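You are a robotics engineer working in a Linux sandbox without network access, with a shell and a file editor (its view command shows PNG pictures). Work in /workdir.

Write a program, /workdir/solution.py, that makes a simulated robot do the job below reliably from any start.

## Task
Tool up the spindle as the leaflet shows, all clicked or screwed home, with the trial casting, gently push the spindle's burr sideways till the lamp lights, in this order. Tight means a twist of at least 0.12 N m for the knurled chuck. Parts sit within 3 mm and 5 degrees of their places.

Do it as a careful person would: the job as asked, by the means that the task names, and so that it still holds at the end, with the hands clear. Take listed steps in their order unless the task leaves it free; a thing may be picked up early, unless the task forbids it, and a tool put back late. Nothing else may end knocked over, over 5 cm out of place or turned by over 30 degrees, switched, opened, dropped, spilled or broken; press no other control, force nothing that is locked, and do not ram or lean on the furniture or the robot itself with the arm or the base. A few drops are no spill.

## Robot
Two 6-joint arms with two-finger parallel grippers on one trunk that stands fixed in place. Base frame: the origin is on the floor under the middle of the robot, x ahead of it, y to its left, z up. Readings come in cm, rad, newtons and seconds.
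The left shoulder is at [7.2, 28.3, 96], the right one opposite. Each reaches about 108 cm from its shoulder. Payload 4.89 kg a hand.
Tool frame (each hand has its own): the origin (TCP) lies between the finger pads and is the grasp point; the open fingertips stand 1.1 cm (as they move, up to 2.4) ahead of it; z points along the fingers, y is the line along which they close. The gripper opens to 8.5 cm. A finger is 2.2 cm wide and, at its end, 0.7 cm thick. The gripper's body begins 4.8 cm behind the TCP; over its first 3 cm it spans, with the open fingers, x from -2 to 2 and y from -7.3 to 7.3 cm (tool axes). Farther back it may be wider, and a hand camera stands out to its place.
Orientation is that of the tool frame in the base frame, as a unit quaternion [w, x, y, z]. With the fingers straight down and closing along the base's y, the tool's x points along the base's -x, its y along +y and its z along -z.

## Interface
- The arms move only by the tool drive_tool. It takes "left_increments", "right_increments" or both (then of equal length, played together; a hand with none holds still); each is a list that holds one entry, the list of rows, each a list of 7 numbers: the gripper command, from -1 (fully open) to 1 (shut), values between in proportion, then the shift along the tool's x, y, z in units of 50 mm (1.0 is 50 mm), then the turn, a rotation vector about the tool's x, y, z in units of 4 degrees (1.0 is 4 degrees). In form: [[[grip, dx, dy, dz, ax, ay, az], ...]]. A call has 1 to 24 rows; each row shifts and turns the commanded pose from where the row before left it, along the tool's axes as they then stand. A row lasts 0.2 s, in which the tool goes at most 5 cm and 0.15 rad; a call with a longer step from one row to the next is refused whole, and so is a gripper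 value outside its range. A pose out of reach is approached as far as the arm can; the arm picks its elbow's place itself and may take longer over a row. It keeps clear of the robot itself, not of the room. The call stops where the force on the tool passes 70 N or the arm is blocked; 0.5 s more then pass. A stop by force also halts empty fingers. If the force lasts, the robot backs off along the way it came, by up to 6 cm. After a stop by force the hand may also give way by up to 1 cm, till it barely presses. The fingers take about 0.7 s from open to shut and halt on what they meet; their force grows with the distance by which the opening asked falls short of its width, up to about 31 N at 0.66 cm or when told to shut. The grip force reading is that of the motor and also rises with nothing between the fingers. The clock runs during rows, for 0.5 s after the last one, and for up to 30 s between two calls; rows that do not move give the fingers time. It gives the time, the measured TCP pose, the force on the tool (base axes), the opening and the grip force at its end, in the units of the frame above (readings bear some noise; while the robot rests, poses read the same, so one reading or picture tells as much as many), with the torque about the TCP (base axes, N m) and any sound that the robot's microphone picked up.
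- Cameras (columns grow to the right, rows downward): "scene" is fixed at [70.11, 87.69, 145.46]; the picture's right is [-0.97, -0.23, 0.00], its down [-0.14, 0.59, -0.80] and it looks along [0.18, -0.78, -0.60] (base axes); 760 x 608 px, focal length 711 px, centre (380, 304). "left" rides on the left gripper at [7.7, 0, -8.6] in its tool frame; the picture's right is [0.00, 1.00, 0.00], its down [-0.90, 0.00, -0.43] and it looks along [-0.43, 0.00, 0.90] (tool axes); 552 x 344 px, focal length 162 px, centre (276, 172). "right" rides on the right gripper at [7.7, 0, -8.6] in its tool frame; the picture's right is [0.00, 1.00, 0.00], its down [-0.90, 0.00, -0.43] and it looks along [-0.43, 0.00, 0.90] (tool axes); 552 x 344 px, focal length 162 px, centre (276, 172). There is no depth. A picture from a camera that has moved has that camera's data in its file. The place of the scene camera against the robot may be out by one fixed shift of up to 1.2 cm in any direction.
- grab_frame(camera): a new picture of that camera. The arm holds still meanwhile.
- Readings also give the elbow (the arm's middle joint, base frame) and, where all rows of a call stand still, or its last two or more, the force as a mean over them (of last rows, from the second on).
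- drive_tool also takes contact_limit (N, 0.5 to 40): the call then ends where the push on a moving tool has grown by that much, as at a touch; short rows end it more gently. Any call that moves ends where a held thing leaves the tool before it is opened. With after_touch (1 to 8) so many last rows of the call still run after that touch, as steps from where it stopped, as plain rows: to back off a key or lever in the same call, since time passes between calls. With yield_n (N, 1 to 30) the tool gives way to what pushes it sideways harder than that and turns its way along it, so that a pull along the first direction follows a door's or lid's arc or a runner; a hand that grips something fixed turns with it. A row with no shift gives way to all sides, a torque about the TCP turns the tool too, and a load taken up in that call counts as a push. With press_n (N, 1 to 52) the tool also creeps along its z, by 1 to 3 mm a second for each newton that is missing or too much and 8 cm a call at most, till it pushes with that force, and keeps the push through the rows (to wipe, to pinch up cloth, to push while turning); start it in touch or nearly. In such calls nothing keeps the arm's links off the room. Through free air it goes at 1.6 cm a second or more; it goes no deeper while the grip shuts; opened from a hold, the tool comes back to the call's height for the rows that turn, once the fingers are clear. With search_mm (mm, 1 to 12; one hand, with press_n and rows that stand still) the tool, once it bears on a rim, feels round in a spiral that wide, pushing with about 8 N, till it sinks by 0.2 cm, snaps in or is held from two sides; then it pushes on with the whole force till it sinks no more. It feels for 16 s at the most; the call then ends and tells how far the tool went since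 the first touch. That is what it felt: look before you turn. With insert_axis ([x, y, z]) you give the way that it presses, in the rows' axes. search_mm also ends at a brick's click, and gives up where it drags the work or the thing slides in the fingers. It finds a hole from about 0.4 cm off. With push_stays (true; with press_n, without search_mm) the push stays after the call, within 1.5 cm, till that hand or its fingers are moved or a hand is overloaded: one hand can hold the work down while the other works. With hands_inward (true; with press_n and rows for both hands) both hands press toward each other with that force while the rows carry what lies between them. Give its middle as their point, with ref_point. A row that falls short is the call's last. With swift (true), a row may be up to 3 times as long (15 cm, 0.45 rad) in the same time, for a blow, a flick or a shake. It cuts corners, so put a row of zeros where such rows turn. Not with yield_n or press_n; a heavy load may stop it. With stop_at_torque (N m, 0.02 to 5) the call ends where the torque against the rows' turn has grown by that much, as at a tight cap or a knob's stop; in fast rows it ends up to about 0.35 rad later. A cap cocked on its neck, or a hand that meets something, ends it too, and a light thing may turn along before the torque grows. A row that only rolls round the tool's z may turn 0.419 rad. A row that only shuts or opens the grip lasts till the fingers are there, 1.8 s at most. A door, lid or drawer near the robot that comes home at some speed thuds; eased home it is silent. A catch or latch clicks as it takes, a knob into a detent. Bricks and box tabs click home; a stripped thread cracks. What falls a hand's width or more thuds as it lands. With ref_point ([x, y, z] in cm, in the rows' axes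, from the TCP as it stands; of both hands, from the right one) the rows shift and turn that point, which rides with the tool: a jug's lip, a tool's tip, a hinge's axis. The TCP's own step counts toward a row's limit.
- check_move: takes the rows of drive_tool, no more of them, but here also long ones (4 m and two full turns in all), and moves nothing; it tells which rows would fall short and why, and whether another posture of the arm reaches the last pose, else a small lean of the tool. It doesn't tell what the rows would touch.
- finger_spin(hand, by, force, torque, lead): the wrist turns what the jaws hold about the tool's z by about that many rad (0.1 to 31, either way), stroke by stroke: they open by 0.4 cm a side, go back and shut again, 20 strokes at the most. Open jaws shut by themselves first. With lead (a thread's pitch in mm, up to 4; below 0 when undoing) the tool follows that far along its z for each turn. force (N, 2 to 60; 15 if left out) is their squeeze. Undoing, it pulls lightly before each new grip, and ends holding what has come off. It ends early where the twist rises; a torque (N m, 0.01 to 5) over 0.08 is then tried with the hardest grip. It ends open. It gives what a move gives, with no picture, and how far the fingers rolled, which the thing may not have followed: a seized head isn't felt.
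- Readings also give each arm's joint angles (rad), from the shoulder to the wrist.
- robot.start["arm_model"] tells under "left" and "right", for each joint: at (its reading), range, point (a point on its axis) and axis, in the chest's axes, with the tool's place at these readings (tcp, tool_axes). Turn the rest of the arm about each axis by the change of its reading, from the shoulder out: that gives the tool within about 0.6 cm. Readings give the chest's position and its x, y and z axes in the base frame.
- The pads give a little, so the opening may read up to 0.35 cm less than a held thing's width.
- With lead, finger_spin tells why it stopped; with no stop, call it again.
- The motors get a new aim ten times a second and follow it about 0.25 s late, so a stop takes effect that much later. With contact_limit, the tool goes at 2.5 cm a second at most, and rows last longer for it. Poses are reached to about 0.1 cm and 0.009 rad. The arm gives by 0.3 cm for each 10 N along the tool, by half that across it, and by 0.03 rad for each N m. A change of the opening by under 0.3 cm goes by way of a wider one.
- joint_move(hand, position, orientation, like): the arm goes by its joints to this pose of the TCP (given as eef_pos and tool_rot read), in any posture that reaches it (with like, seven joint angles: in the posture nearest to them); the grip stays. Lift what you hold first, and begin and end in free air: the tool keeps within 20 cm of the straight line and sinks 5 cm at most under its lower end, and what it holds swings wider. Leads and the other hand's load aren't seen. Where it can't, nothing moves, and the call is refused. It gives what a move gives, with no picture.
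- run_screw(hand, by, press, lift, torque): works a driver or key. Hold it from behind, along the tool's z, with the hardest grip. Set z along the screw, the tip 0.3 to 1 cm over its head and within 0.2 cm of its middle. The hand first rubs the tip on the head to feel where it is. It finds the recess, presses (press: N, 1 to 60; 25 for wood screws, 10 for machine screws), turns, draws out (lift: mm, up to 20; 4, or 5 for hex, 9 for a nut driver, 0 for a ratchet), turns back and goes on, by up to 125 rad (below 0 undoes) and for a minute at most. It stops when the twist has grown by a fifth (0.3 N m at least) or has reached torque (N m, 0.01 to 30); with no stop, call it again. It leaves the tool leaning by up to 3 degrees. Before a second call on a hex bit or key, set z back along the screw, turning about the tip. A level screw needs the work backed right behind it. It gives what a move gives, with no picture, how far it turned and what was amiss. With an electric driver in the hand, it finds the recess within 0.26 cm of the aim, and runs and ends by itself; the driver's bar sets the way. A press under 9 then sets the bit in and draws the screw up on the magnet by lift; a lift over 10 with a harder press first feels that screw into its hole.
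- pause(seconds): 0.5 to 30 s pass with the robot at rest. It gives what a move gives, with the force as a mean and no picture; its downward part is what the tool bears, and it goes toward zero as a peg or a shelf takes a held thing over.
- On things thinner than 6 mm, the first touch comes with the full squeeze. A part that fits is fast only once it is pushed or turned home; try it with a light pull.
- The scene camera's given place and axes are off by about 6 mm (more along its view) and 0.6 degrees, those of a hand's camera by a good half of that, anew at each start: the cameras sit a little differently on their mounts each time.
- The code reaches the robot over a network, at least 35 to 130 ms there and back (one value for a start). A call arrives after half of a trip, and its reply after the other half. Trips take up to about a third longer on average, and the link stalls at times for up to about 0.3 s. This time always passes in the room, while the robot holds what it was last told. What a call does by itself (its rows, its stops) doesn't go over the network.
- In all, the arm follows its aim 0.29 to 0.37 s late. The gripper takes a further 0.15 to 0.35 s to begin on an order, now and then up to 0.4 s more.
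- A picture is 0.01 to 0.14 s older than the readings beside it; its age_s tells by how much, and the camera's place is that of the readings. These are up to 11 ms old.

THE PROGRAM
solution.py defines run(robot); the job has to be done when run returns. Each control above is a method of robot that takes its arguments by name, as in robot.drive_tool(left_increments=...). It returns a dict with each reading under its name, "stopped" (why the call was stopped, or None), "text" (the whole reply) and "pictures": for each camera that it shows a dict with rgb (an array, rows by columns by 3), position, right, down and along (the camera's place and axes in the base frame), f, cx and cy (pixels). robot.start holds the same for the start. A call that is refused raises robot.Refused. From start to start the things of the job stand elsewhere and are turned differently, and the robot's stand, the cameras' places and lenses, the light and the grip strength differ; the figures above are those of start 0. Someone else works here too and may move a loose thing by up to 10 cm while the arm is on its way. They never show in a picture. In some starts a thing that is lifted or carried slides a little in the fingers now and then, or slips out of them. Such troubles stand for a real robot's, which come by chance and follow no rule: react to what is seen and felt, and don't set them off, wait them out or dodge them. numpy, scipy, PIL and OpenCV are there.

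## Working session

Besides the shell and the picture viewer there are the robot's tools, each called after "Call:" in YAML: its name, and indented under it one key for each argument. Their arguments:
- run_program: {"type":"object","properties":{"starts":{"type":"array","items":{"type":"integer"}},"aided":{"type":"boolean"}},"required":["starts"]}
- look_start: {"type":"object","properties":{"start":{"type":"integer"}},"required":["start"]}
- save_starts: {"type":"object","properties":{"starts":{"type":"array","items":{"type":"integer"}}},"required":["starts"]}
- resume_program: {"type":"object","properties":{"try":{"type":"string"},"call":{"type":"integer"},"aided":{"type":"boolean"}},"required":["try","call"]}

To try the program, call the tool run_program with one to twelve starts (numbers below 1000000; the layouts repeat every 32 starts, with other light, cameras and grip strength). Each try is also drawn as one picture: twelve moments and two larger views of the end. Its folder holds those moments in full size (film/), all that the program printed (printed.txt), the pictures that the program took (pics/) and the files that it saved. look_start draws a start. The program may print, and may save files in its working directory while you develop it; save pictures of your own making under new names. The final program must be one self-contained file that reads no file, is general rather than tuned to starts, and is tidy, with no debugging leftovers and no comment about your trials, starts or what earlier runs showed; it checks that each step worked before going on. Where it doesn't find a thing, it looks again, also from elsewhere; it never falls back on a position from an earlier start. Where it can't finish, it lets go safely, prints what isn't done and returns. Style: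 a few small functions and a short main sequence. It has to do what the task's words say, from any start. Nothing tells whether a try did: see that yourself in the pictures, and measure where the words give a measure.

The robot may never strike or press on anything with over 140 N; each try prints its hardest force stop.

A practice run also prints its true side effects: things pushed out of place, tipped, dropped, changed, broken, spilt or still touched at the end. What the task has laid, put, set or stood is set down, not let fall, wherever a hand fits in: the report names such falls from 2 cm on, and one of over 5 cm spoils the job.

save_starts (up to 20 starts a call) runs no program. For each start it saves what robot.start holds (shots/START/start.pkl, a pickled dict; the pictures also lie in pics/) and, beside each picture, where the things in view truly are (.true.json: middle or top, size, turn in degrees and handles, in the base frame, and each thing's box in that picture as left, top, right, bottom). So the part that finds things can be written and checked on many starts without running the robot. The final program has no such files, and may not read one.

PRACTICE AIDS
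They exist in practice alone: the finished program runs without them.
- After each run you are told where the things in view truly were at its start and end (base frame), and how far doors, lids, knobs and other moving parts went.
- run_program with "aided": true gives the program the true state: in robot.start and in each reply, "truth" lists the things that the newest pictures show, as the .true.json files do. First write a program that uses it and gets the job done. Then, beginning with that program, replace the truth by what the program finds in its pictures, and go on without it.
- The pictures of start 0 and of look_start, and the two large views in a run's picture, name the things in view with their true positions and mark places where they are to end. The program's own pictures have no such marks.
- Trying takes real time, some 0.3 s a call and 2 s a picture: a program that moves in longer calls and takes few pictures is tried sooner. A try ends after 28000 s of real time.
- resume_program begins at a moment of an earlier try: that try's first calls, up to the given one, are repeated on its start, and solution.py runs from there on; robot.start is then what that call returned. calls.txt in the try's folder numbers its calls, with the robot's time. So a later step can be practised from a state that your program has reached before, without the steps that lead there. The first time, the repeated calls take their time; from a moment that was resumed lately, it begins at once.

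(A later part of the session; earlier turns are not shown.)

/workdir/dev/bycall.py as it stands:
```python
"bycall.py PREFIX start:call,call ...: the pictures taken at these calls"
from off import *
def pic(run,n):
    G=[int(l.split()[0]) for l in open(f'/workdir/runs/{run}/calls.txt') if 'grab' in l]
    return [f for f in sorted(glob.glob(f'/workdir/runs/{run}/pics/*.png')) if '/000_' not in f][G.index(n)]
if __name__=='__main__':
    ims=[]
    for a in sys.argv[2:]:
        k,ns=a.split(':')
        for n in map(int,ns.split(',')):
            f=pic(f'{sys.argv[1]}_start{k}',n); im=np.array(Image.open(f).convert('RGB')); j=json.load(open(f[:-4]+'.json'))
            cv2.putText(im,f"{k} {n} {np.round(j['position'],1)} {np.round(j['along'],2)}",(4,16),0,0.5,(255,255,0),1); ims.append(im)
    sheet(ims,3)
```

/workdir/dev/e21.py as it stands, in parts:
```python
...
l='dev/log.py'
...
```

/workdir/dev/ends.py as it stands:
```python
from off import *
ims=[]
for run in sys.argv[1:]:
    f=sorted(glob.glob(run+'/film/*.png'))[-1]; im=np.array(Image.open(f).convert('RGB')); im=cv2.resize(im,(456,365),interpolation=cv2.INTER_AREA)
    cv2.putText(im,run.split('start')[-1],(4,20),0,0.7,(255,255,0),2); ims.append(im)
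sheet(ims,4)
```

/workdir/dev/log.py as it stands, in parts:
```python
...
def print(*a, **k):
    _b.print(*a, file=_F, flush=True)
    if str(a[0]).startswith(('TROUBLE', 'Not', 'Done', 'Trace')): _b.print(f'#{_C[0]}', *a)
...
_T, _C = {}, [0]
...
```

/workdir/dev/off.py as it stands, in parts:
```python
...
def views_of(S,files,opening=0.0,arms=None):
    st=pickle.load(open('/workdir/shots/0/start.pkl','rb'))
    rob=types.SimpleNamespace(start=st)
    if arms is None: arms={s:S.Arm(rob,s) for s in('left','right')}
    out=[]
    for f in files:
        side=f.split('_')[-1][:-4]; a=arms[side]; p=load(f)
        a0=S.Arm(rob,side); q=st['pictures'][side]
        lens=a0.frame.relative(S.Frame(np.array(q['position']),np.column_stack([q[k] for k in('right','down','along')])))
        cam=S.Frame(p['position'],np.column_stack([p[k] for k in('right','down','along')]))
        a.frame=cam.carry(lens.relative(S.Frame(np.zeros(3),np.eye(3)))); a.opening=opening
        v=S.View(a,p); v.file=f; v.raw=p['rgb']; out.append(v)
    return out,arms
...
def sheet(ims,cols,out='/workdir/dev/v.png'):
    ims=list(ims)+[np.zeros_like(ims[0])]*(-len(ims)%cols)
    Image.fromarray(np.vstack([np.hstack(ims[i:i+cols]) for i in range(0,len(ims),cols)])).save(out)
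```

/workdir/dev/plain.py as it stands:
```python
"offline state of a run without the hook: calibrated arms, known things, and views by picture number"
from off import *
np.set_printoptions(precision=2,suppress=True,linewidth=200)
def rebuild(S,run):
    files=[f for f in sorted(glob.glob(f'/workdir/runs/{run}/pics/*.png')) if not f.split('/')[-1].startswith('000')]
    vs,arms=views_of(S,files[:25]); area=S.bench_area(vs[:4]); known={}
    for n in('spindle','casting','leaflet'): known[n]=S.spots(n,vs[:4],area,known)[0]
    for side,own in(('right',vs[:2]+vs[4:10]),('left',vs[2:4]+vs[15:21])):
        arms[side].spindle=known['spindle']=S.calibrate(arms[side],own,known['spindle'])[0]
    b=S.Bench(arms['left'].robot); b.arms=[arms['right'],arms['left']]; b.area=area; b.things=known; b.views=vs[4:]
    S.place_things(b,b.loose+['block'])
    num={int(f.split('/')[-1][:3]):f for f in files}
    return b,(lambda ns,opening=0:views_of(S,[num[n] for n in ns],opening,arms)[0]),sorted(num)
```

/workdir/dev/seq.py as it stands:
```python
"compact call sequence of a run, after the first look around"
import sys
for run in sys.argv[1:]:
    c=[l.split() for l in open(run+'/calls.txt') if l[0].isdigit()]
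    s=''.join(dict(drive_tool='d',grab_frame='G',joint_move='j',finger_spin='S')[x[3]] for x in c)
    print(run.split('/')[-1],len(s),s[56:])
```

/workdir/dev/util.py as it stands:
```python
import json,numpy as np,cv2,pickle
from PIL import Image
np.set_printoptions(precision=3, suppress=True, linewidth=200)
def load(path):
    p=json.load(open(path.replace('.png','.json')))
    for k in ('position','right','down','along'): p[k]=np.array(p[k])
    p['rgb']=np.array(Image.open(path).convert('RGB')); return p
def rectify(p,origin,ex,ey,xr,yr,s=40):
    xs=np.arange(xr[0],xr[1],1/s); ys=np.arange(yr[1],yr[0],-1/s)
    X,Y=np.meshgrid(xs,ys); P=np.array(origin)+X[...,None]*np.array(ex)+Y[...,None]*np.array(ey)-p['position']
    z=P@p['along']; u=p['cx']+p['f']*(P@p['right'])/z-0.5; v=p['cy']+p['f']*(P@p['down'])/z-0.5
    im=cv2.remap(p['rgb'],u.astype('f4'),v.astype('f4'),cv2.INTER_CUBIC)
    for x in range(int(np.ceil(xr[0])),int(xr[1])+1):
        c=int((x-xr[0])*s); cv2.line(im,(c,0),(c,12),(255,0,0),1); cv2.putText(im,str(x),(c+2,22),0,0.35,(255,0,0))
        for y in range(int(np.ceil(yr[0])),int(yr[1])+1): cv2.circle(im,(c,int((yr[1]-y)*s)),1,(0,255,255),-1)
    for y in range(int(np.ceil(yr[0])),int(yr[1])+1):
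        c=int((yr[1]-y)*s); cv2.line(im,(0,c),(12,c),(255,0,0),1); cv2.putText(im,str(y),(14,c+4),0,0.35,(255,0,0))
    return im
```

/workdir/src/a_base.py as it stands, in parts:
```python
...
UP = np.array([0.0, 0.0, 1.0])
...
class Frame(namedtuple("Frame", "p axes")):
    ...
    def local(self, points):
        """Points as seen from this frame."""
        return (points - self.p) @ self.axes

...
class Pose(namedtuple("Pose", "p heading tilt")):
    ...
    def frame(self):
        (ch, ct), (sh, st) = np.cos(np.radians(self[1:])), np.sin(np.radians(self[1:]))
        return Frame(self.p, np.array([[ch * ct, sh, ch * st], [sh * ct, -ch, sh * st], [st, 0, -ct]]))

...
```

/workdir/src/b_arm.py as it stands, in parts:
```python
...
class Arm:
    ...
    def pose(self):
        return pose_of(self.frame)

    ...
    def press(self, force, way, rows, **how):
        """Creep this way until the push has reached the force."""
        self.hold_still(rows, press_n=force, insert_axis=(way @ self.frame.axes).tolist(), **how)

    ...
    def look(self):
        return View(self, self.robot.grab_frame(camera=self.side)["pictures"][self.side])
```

```bash
cd /workdir; wc -c runs/070_*/printed.txt | head -12; python3 dev/seq.py runs/070_*; python3 dev/ends.py runs/070_*; cp dev/v.png dev/v_ends070.png; grep grab runs/070_start200/calls.txt | awk '{printf "%s ", $1}'
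```

```text
  0 runs/070_start191/printed.txt
  0 runs/070_start192/printed.txt
  0 runs/070_start193/printed.txt
  0 runs/070_start194/printed.txt
  0 runs/070_start195/printed.txt
  0 runs/070_start196/printed.txt
  0 runs/070_start197/printed.txt
  0 runs/070_start198/printed.txt
  0 runs/070_start199/printed.txt
169 runs/070_start200/printed.txt
  0 runs/070_start201/printed.txt
  0 runs/070_start202/printed.txt
070_start191 254 GdGddddddGdGdGjddGdddjjdddddddddddddGdGdGjddGddddjdddjdddjjdddddddddGdGdddddddGdGdGdGdGddddGdGdGddGddddGdGdGjddGdddjjddddjjddddddddjjdSSdddddGdGdGjddGdddjjddddddddGdGdGjddGddGddGdddGdddddddddddddddd
070_start192 214 GdGdddddGdGdGjddGdddjjddddddddddddGdGdGjddGddddjdddjdddjjddddddddGdGdGjddGdddjjddddjjdddddddjjdSSdddddGdGdGjddGdddjjdddddddddGdGdGjddGdGddGddGdddddddddddddddd
070_start193 217 GdGdddddGdGdGjddGdddjjddddddddddddddGdGdGjddGddddjdddjddjjdddddddddGdGdGjddGdddjjddddjjddddddddjjdSSddddddGdGdGjddGdddjjddddddddGdGdGjddGdGddGddGdddddddddddddddd
070_start194 336 GdGddddddGdGdGjddGdddddddddGdGdGdGdGddddGdGdGdGddddddGdGdGjddGdddjjddddddddddddGdddddddGdGdGdGdGddGdGdGdGdddddGdGdGjddGdddddddddGdGdGdGdGdddGdGdGdGdddddGdGdGjddGddddjdddjdddjjdddddddddGdGdGjddGdddjjddddjjddddddddjjdSSdddddGdGdGjddGdddjjddddddddGdGdGjddGddGddGdddGddddddddddddddddd
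070_start195 311 dGddddddGdGdGjddGdddjjddddddddddddGdGdddddddGdGdGdGdGdddGdGdGdGddddddGdGdGjddGddddjdddjdddjjdddddddGdGdGjddGdddjjddddjjddddddddjjdSSdddddGdGdGjddGdddjjddddddddGdGdGjddGdGddGdddddddddddGdGdGdGddGddGdGdGdGdddGdGdGjddGddGdddddddddddGdGdGdGdGddGdGdGdGdddddddd
070_start196 212 dGddddddGdGdGjddGdddjjddddddddddddGdGdGjddGdddjdddjdddjjdddddddGdGdGjddGdddjjddddjjdddddddjjdSSdddddGdGdGjddGdddjjddddddddddGdGdGjddGdGddGddGddddddddddddddd
070_start197 343 dGdddddGdGdGjddGdddjjddddddddddddddGdGdGjddGdddjdddjdddjjdddddddGdGdGjddGdddddddddGdGdGdGdGdddddGdGdGdGddddGdGdGjddGdddjjddddjjddddddddjjdSSdddddGdGdGjddGdddjjddddddddGdGdGjddGddGddGddddddddddddGdGdGdGdGddGdGddGdGddddGdGdGjddGddddddddddGdGdGdGdGddGdGddGdGddddGdGdGjddGddGdddddddddddddddd
070_start198 215 GdGddddddGdGdGjddGdddjjddddddddddddGdGdGjddGddddjdddjdddjjddddddddGdGdGjddGdddjjddddjjddddddddjjdSSdddddGdGdGjddGdddjjddddddddGdGdGjddGdGddGddGdddddddddddddddd
070_start199 215 GdGddddddGdGdGjddGdddjjddddddddddddGdGdGjddGddddjdddjdddjjdddddddGdGdGjddGdddjjddddjjddddddddjjdSSdddddGdGdGjddGdddjjddddddddGdGdGjddGdGddGddGddddddddddddddddd
070_start200 613 GdGddddddGdGdGjddGdddjjddddddddddddddddddddjjddddddddddddddddddddddddddjjddddddddddddddddddddGdGdGdGdGddddGdGdGddGdddddGdGdGjddGdddjjddddddddddddGdGdGjddGddddjdddjddjjddddddGddddddddddddGdGdGdGdGddGdGdGdGdddddddddddjddddddddddGdGdGdGdGddGdGdGdGdddddddddddjddddddddddGdGdGdGdGddGdGdGdGddddddddddddjddddddddddGdGdGdGdGdddGdGdGdGdddddddddddjddddddddddGdGdGdGdGddddGdGdGddGdddddddddddddjddddddddddGdGdGdGdGddGdGdGdGdddddddddddjddddddddddGdGdGdGdGdddGdGdGdGdddddddddddjddddddddddGdGdGdGdGddGdGdGdGdddddddddddjddddddddddGdGdGdGdGdddGdGdGddGdddddddddddjddddddddddd
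070_start201 214 GdGddddGdGdGjddGdddjjddddddddddddddGdGdGjddGddddjdddjdddjjdddddddGdGdGjddGddjjddddjjddddddddjjdSSddddddGdGdGjddGdddjjddddddddGdGdGjddGdGddGddGdddddddddddddddd
070_start202 218 GdGdddddGdGdGjddGdddjjddddddddddddGdGdGjddGddddjdddjdddjjddddddddddGdGdGjddGdddjjddddjjddddddddjjdSSddddGdGdGjddGdddjjdddddddddGdGdGjddGddGddGdddGdddddddddddddddd
4 6 9 11 15 17 19 22 24 26 28 30 32 34 36 39 41 43 46 48 50 53 55 57 59 66 68 70 74 150 152 154 156 158 163 165 167 170 176 178 180 184 202 204 206 210 230 243 245 247 249 251 254 256 258 260 283 285 287 289 291 294 296 298 300 323 325 327 329 331 334 336 338 340 364 366 368 370 372 376 378 380 382 405 407 409 411 413 418 420 422 425 450 452 454 456 458 461 463 465 467 490 492 494 496 498 502 504 506 508 531 533 535 537 539 542 544 546 548 571 573 575 577 579 583 585 587 590 
```

View /workdir/dev/v_ends070.png

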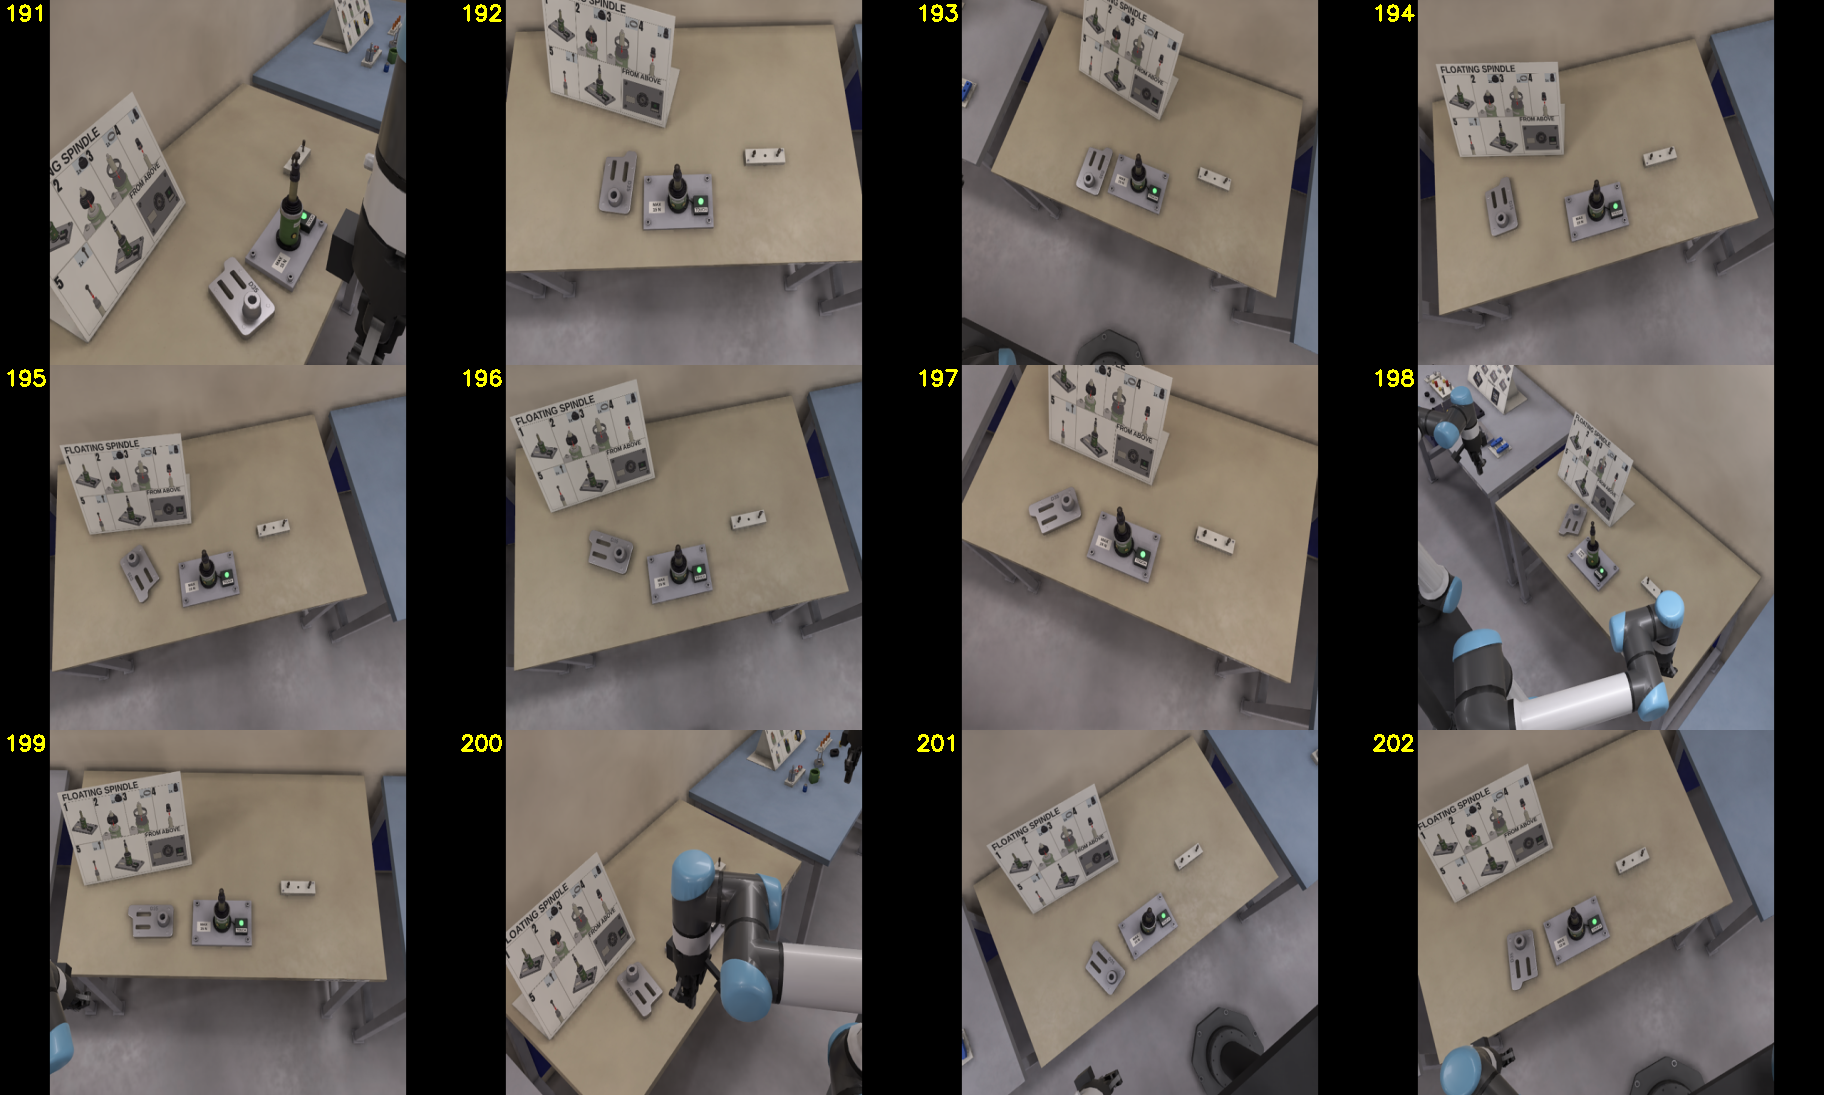

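```bash
cd /workdir/dev; python3 bycall.py 070 200:66,70,74,150,176,184,202,206,210,230,243,260; sed -n '70,150p;184,242p' ../runs/070_start200/calls.txt | awk '{printf "%s %s %s; ", $1,$2,substr($4,1,1)}'
```

```text
70 145.2 g; 71 146.2 j; 72 148.1 d; 73 149.3 d; 74 149.3 g; 75 155.0 d; 76 158.1 d; 77 159.8 d; 78 160.7 j; 79 161.7 j; 80 164.4 d; 81 167.1 d; 82 169.8 d; 83 172.5 d; 84 175.2 d; 85 177.9 d; 86 180.7 d; 87 183.4 d; 88 186.1 d; 89 188.8 d; 90 190.7 d; 91 192.6 d; 92 194.5 d; 93 196.4 d; 94 198.4 d; 95 200.3 d; 96 202.2 d; 97 204.1 d; 98 206.0 d; 99 207.9 d; 100 208.9 j; 101 209.8 j; 102 212.5 d; 103 215.2 d; 104 217.9 d; 105 220.6 d; 106 223.4 d; 107 226.1 d; 108 228.8 d; 109 231.5 d; 110 234.2 d; 111 236.9 d; 112 239.6 d; 113 242.3 d; 114 245.1 d; 115 247.0 d; 116 248.9 d; 117 250.8 d; 118 252.7 d; 119 254.6 d; 120 256.5 d; 121 258.5 d; 122 260.4 d; 123 262.3 d; 124 264.2 d; 125 266.1 d; 126 268.0 d; 127 269.9 d; 128 270.9 j; 129 271.8 j; 130 274.5 d; 131 277.2 d; 132 279.9 d; 133 282.6 d; 134 285.4 d; 135 288.1 d; 136 290.8 d; 137 293.5 d; 138 296.2 d; 139 297.1 d; 140 302.7 d; 141 307.6 d; 142 308.5 d; 143 309.8 d; 144 312.7 d; 145 314.1 d; 146 315.0 d; 147 315.9 d; 148 316.8 d; 149 319.8 d; 150 319.8 g; 184 380.9 g; 185 386.5 d; 186 389.6 d; 187 391.4 d; 188 392.3 j; 189 393.2 j; 190 395.9 d; 191 398.6 d; 192 401.4 d; 193 404.1 d; 194 406.8 d; 195 409.5 d; 196 412.2 d; 197 413.7 d; 198 416.2 d; 199 419.4 d; 200 421.0 d; 201 422.3 d; 202 422.3 g; 203 424.3 d; 204 424.4 g; 205 426.1 d; 206 426.2 g; 207 427.2 j; 208 429.2 d; 209 430.3 d; 210 430.3 g; 211 436.0 d; 212 437.3 d; 213 439.0 d; 214 442.5 d; 215 443.5 j; 216 446.2 d; 217 448.9 d; 218 451.6 d; 219 452.6 j; 220 455.3 d; 221 458.0 d; 222 459.0 j; 223 459.9 j; 224 462.6 d; 225 465.3 d; 226 468.1 d;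 227 469.0 d; 228 474.6 d; 229 476.5 d; 230 476.6 g; 231 478.7 d; 232 479.7 d; 233 482.4 d; 234 485.1 d; 235 486.4 d; 236 488.3 d; 237 490.6 d; 238 492.3 d; 239 493.2 d; 240 494.2 d; 241 495.1 d; 242 497.4 d; 
```

View /workdir/dev/v.png

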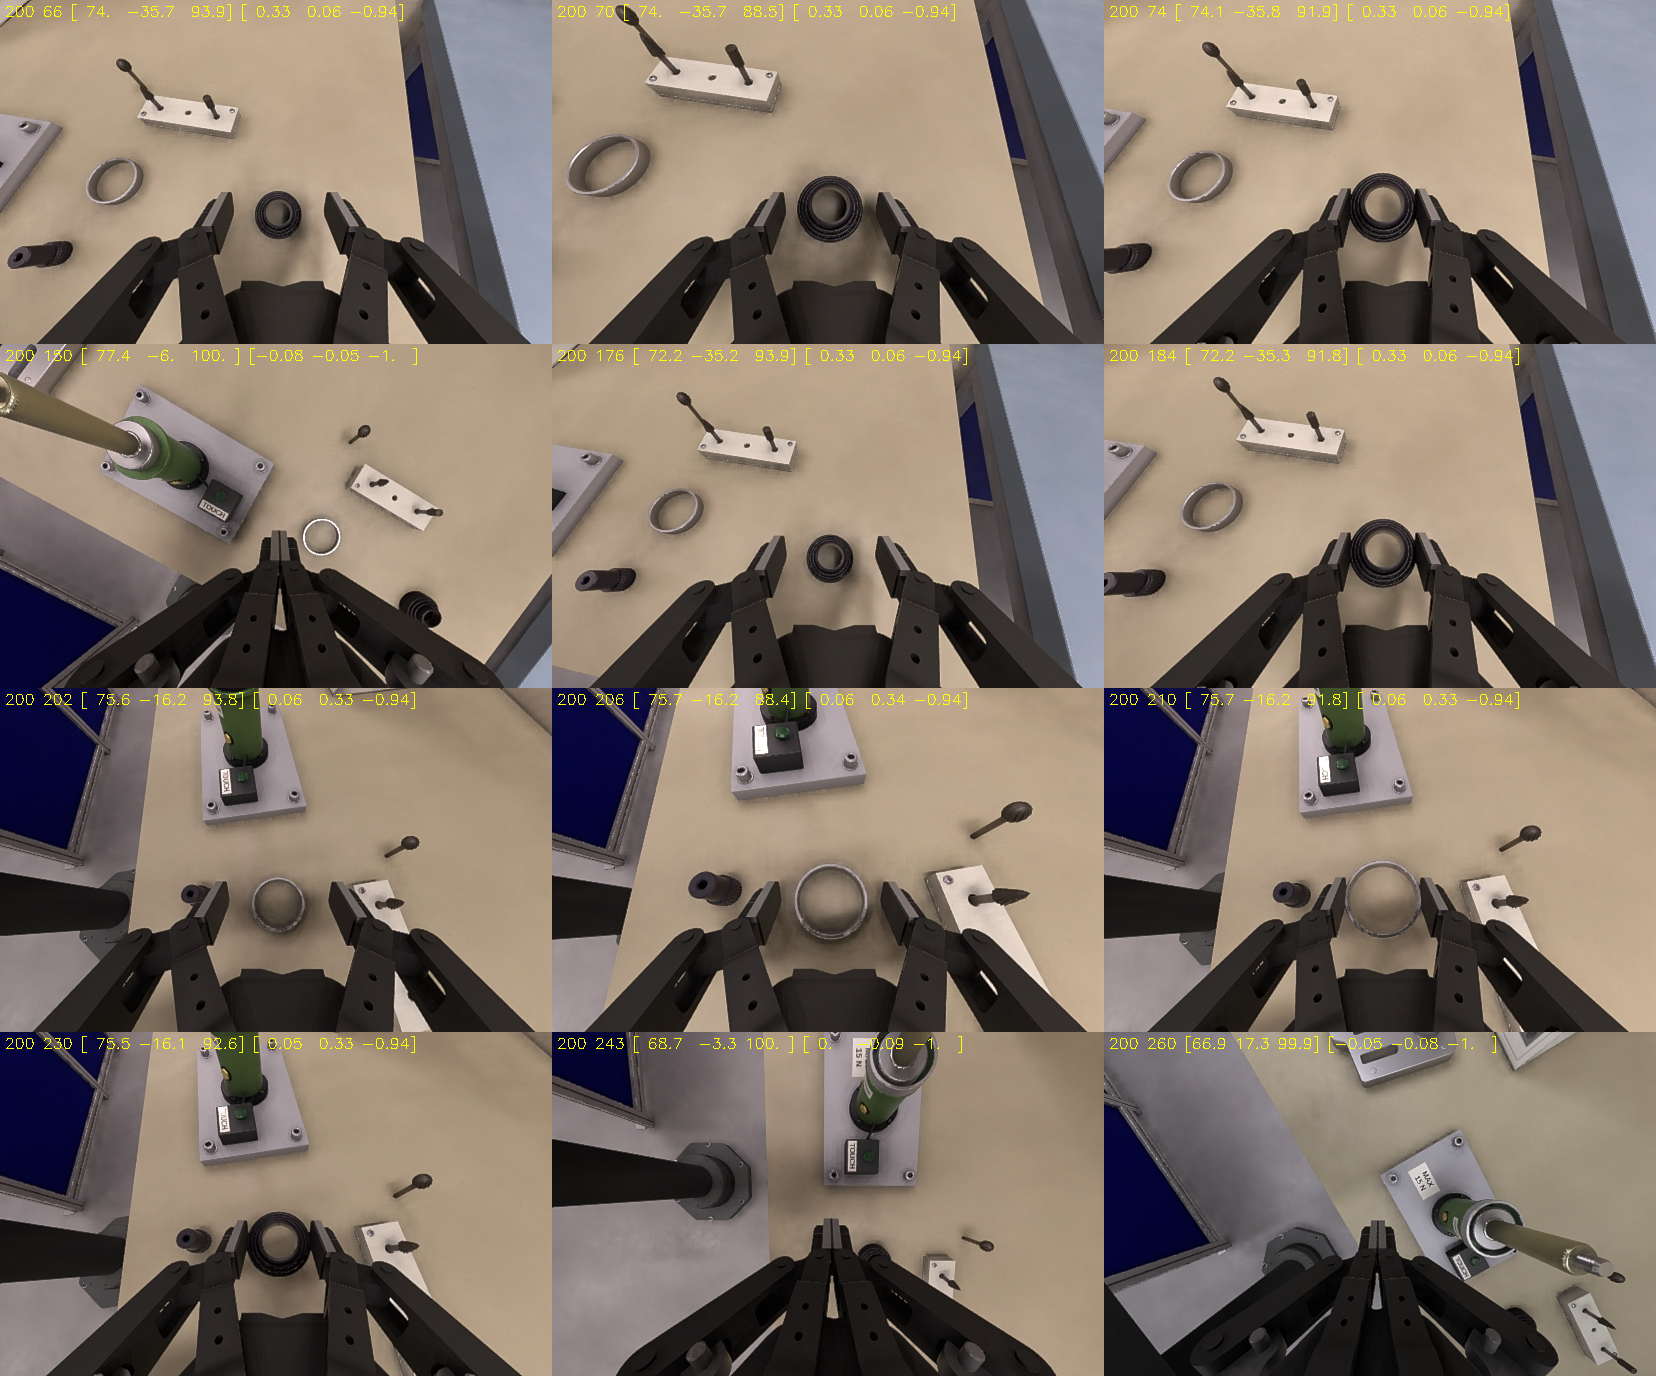

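```bash
cd /workdir/dev; cat > x22.py <<'E'
def go(b):
    arm=b.arms[0]; r=arm.robot
    print('Done', ' / '.join(l for l in r.start['text'].split('\n') if not l.startswith(('left','chest'))))
    arm.look(); r.grab_frame(camera='scene'); r.grab_frame(camera='left')
    print('Done', [(k,t['centre'],t.get('tilt')) for k,t in _T.items() if k in ('rubber boot','clamp ring')], arm.spindle.p, arm.pose, 'in tool', [arm.frame.local(np.array(_T[k]['centre'])) for k in ('rubber boot','clamp ring') if k in _T])
E
python3 mk2.py 070_start200 x22.py boot ring chuck burr casting
```

```text
{'spindle': array([75. ,  8.1, 74. ]), 'casting': array([79.3, 35.4, 74. ]), 'leaflet': array([102.5,  43.5,  74. ]), 'boot': array([ 75.5, -35.4,  74. ]), 'block': array([ 86.4, -21. ,  74. ]), 'ring': array([ 75.9, -15. ,  74. ]), 'chuck': array([ 67.3, -12.8,  74. ]), 'burr': array([ 90.8, -11.4,  74. ])}
```

Call:
resume_program:
  try: "070_start200"
  call: 89
  aided: true

```text
start 200: the program ran to its end; ended at 189 s after 3 calls; force stops 0; side effects: ts boot is still touched; picture: runs/071_start200/film.png
truly, at the start (base frame, cm): rubber boot middle [75.5, -35.3, 75.6], turned 144.0 degrees; clamp ring middle [76.0, -14.9, 74.5], turned 43.0 degrees; knurled chuck middle [67.4, -12.7, 75.6], turned 113.0 degrees; round burr middle [90.8, -11.4, 76.4], turned -15.0 degrees; trial casting middle [79.3, 35.3, 76.3], turned -13.0 degrees; test spindle middle [75.0, 8.0, 79.4], turned -90.0 degrees; test spindle nose middle [75.0, 8.0, 88.5], turned to 0.0 degrees (shut -4.0, open 4.0)
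truly, at the end (base frame, cm): rubber boot middle [75.1, 8.1, 85.6], turned -175.0 degrees; clamp ring middle [76.0, -14.9, 74.5], turned 43.0 degrees; knurled chuck middle [67.4, -12.7, 75.6], turned 113.0 degrees; round burr middle [90.8, -11.4, 76.4], turned -15.0 degrees; trial casting middle [79.3, 35.3, 76.3], turned -13.0 degrees; test spindle middle [75.0, 8.0, 79.4], turned -90.0 degrees; test spindle nose middle [75.0, 8.0, 88.5], turned to 0.0 degrees (shut -4.0, open 4.0); tapered burr middle [86.5, -17.0, 76.9], turned -90.0 degrees; barrel burr middle [86.5, -25.0, 76.8], turned -90.0 degrees
truly, parts that move: test spindle nose turns from -4 (shut) to 4 (open) degrees: 0 at the start, 0 to 0 on the way, 0 at the end
#0 Done t: 188.8 / right_eef_pos: [74.5, 7.42, 86.48] / right_tool_rot: [-0.168, 0.832, 0.389, 0.357] / right_ft_force: [0.7, -2.5, 10.1] / right_mean force: [-0.18, -1.84, 9.65] / right_ft_torque: [0.21, -0.21, -0.02] / right_grip_width: 5.05 / right_grasp_force: 33.3 / right_joint angles: [0.361, 0.838, 0.0, 1.532, 3.108, 1.206, 2.772] / right_elbow: [35.22, -30.08, 124.15] / right joints allow a turn about the tool's z of: [0.175, -5.76]
#1 Done [('rubber boot', [75.1, 8.1, 85.6], 3), ('clamp ring', [76.0, -14.9, 74.5], 0)] [74.9   7.96 74.  ] Pose(p=array([74.5 ,  7.42, 86.48]), heading=np.float64(50.16118557029554), tilt=np.float64(46.49555328739096)) in tool [array([-0.01,  0.03,  1.26]), array([-19.81,  15.47,  -3.51])]
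```

Call:
resume_program:
  try: "070_start200"
  call: 226
  aided: true

```text
start 200: the program ran to its end; ended at 466 s after 3 calls; force stops 0; side effects: ts ring is still touched; picture: runs/072_start200/film.png
truly, at the start (base frame, cm): rubber boot middle [75.5, -35.3, 75.6], turned 144.0 degrees; clamp ring middle [76.0, -14.9, 74.5], turned 43.0 degrees; knurled chuck middle [67.4, -12.7, 75.6], turned 113.0 degrees; round burr middle [90.8, -11.4, 76.4], turned -15.0 degrees; trial casting middle [79.3, 35.3, 76.3], turned -13.0 degrees; test spindle middle [75.0, 8.0, 79.4], turned -90.0 degrees; test spindle nose middle [75.0, 8.0, 88.5], turned to 0.0 degrees (shut -4.0, open 4.0)
truly, at the end (base frame, cm): rubber boot middle [74.9, 7.7, 91.3], turned -169.0 degrees; clamp ring middle [75.3, 8.4, 91.4], turned 35.0 degrees; knurled chuck middle [67.4, -12.7, 75.6], turned 113.0 degrees; trial casting middle [79.3, 35.3, 76.3], turned -13.0 degrees; test spindle middle [75.0, 8.0, 79.4], turned -90.0 degrees; test spindle nose middle [75.0, 8.0, 88.5], turned to -0.3 degrees (shut -4.0, open 4.0)
truly, parts that move: test spindle nose turns from -4 (shut) to 4 (open) degrees: 0 at the start, -2.4 to 0.3 on the way, -0.3 at the end
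#0 Done t: 465.7 / right_eef_pos: [75.22, 7.78, 91.52] / right_tool_rot: [-0.248, 0.708, 0.593, 0.293] / right_ft_force: [2.1, 0.8, 2.5] / right_mean force: [1.17, 1.15, 3.05] / right_ft_torque: [0.02, 0.02, -0.02] / right_grip_width: 5.77 / right_grasp_force: 32.1 / right_joint angles: [0.278, 0.801, 0.0, 1.335, 2.546, 0.878, 2.175] / right_elbow: [35.02, -32.78, 125.25] / right joints allow a turn about the tool's z of: [0.873, -5.236]
#1 Done [('rubber boot', [74.9, 7.7, 91.3], 28), ('clamp ring', [75.3, 8.4, 91.4], 47)] [74.9   7.96 74.  ] Pose(p=array([75.22,  7.78, 91.52]), heading=np.float64(79.98448125928816), tilt=np.float64(45.14017386444836)) in tool [array([-0.25, -0.3 ,  0.06]), array([ 0.36, -0.03,  0.53])]
```

```bash
cd /workdir; cp dev/solution_068.py solution.py; ls runs/072_start200/pics runs/072_start200/film runs/070_start200/film; cd dev; python3 - <<'E'
from off import *
ims=[]
for f in sorted(glob.glob('/workdir/runs/07[12]_start200/pics/*.png')):
    if '000_' in f or 'left' in f: continue
    im=np.array(Image.open(f).convert('RGB')); 
    if 'scene' in f:
        j=json.load(open(f[:-4]+'.json')); d=np.array([75,8,89])-j['position']; u=int(j['cx']+j['f']*d@j['right']/(d@j['along'])); v=int(j['cy']+j['f']*d@j['down']/(d@j['along']))
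        im=cv2.resize(im[v-57:v+57,u-92:u+92],(552,344),interpolation=cv2.INTER_CUBIC)
    else: im=cv2.resize(im[110:290,132:420],(552,344),interpolation=cv2.INTER_CUBIC)
    cv2.putText(im,f[-32:],(4,16),0,0.5,(255,255,0),1); ims.append(im)
sheet(ims,2)
E
```

```text
runs/070_start200/film:
00_0s.png
01_44s.png
02_82s.png
03_145s.png
04_208s.png
05_291s.png
06_410s.png
07_574s.png
08_753s.png
09_934s.png
10_1093s.png
11_1221s.png

runs/072_start200/film:
00_186s.png
01_208s.png
02_221s.png
03_247s.png
04_275s.png
05_291s.png
06_326s.png
07_344s.png
08_388s.png
09_435s.png
10_458s.png
11_466s.png

runs/072_start200/pics:
270_right.json
270_right.png
271_scene.json
271_scene.png
272_left.json
272_left.png
```

View /workdir/dev/v.png

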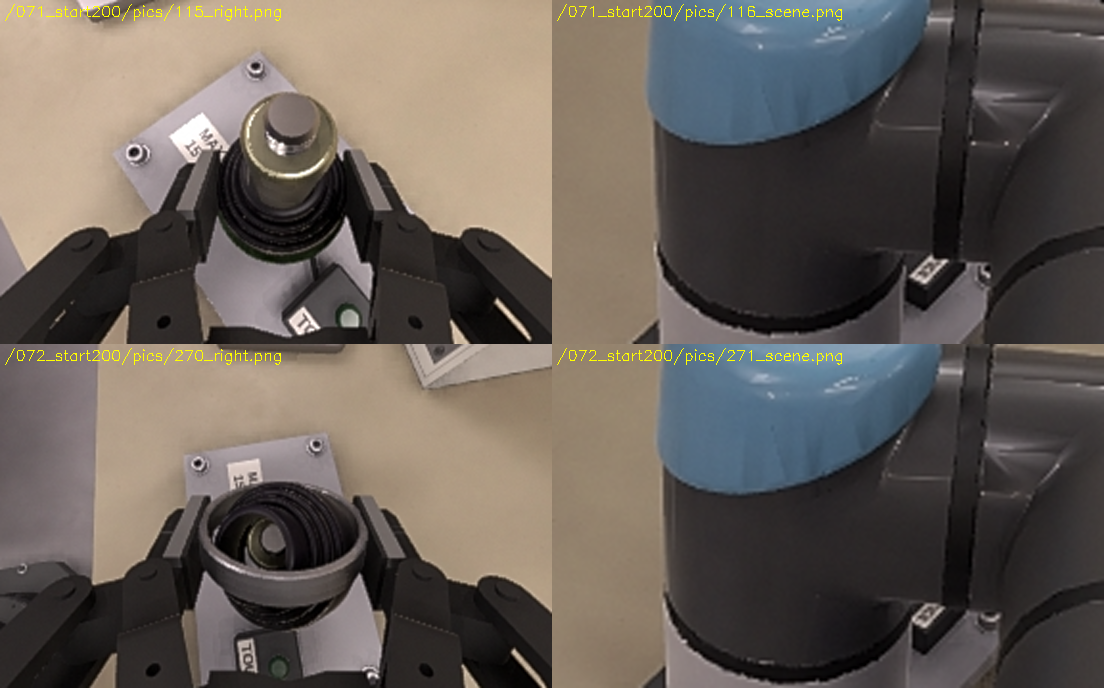

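```bash
cd /workdir/dev; cat > x22.py <<'E'
def go(b):
    arm=b.arms[0]; r=arm.robot
    print('Done', ' / '.join(l for l in r.start['text'].split('\n') if not l.startswith(('left','chest','right_joint','right_elbow','right joints'))))
    def tell():
        arm.look()
        print('Done', [(k,t['centre'],t.get('tilt')) for k,t in _T.items() if k in ('rubber boot','clamp ring')], arm.pose.p, round(arm.pose.heading), round(arm.pose.tilt), 'ring in tool', [arm.frame.local(np.array(_T[k]['centre'])) for k in ('clamp ring',) if k in _T], arm.opening, arm.clicked, arm.popped, arm.stopped, getattr(arm,'force',''))
    tell()
    for i in range(4):
        arm.press(4,-UP,10 if i else 10,yield_n=1.5); tell()
E
python3 mk2.py 070_start200 x22.py ring chuck burr casting >/dev/null
```

```text
(no output)
```

Call:
resume_program:
  try: "070_start200"
  call: 223
  aided: true

```text
start 200: the program ran to its end; ended at 471 s after 9 calls; force stops 0; side effects: ts ring is still touched; picture: runs/073_start200/film.png
truly, at the start (base frame, cm): rubber boot middle [75.5, -35.3, 75.6], turned 144.0 degrees; clamp ring middle [76.0, -14.9, 74.5], turned 43.0 degrees; knurled chuck middle [67.4, -12.7, 75.6], turned 113.0 degrees; round burr middle [90.8, -11.4, 76.4], turned -15.0 degrees; trial casting middle [79.3, 35.3, 76.3], turned -13.0 degrees; test spindle middle [75.0, 8.0, 79.4], turned -90.0 degrees; test spindle nose middle [75.0, 8.0, 88.5], turned to 0.0 degrees (shut -4.0, open 4.0)
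truly, at the end (base frame, cm): rubber boot middle [69.3, -35.8, 75.6], turned 151.0 degrees; clamp ring middle [75.0, 8.0, 84.5], turned 46.0 degrees; knurled chuck middle [67.4, -12.7, 75.6], turned 113.0 degrees; trial casting middle [79.3, 35.3, 76.3], turned -13.0 degrees; test spindle middle [75.0, 8.0, 79.4], turned -90.0 degrees; test spindle gimbal middle [75.0, 8.0, 84.6], turned to 0.0 degrees (shut -4.0, open 4.0); test spindle nose middle [75.0, 8.0, 88.5], turned to 0.0 degrees (shut -4.0, open 4.0)
truly, parts that move: test spindle nose turns from -4 (shut) to 4 (open) degrees: 0 at the start, -0.2 to 0.2 on the way, 0 at the end; test spindle gimbal turns from -4 (shut) to 4 (open) degrees: 0 at the start, 0 to 0 on the way, 0 at the end
#0 Done t: 459.7 / right_eef_pos: [74.83, 7.39, 90.92] / right_tool_rot: [-0.246, 0.708, 0.594, 0.293] / right_ft_force: [0.3, 1.2, -0.2] / right_ft_torque: [0.04, -0.02, 0.0] / right_grip_width: 5.76 / right_grasp_force: 32.6
#1 Done [('rubber boot', [69.3, -35.8, 75.6], 0), ('clamp ring', [74.9, 8.0, 89.0], 4)] [74.83  7.39 90.92] 80 45 ring in tool [array([-0.92, -0.04,  1.79])] 5.76 False False None 
#3 Done [('rubber boot', [69.3, -35.8, 75.6], 0), ('clamp ring', [75.0, 8.0, 87.3], 4)] [74.86  7.4  89.24] 80 45 ring in tool [array([-0.93,  0.04,  1.81])] 5.76 False False None [0.6 0.  0. ]
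#5 Done [('rubber boot', [69.3, -35.8, 75.6], 0), ('clamp ring', [75.0, 8.0, 85.5], 4)] [74.87  7.42 87.53] 80 45 ring in tool [array([-1.01,  0.03,  1.86])] 5.76 False False None [-0.5  0.5 -0.5]
#7 Done [('rubber boot', [69.3, -35.8, 75.6], 0), ('clamp ring', [75.0, 8.0, 84.6], 3)] [74.87  7.43 86.55] 80 45 ring in tool [array([-0.97,  0.03,  1.79])] 5.76 False False None [ 0.4 -0.5  2.9]
#9 Done [('rubber boot', [69.3, -35.8, 75.6], 0), ('clamp ring', [75.0, 8.0, 84.5], 0)] [74.89  7.41 86.42] 80 45 ring in tool [array([-0.94,  0.01,  1.78])] 5.76 True False None [ 0.4 -1.2  4.6]
```

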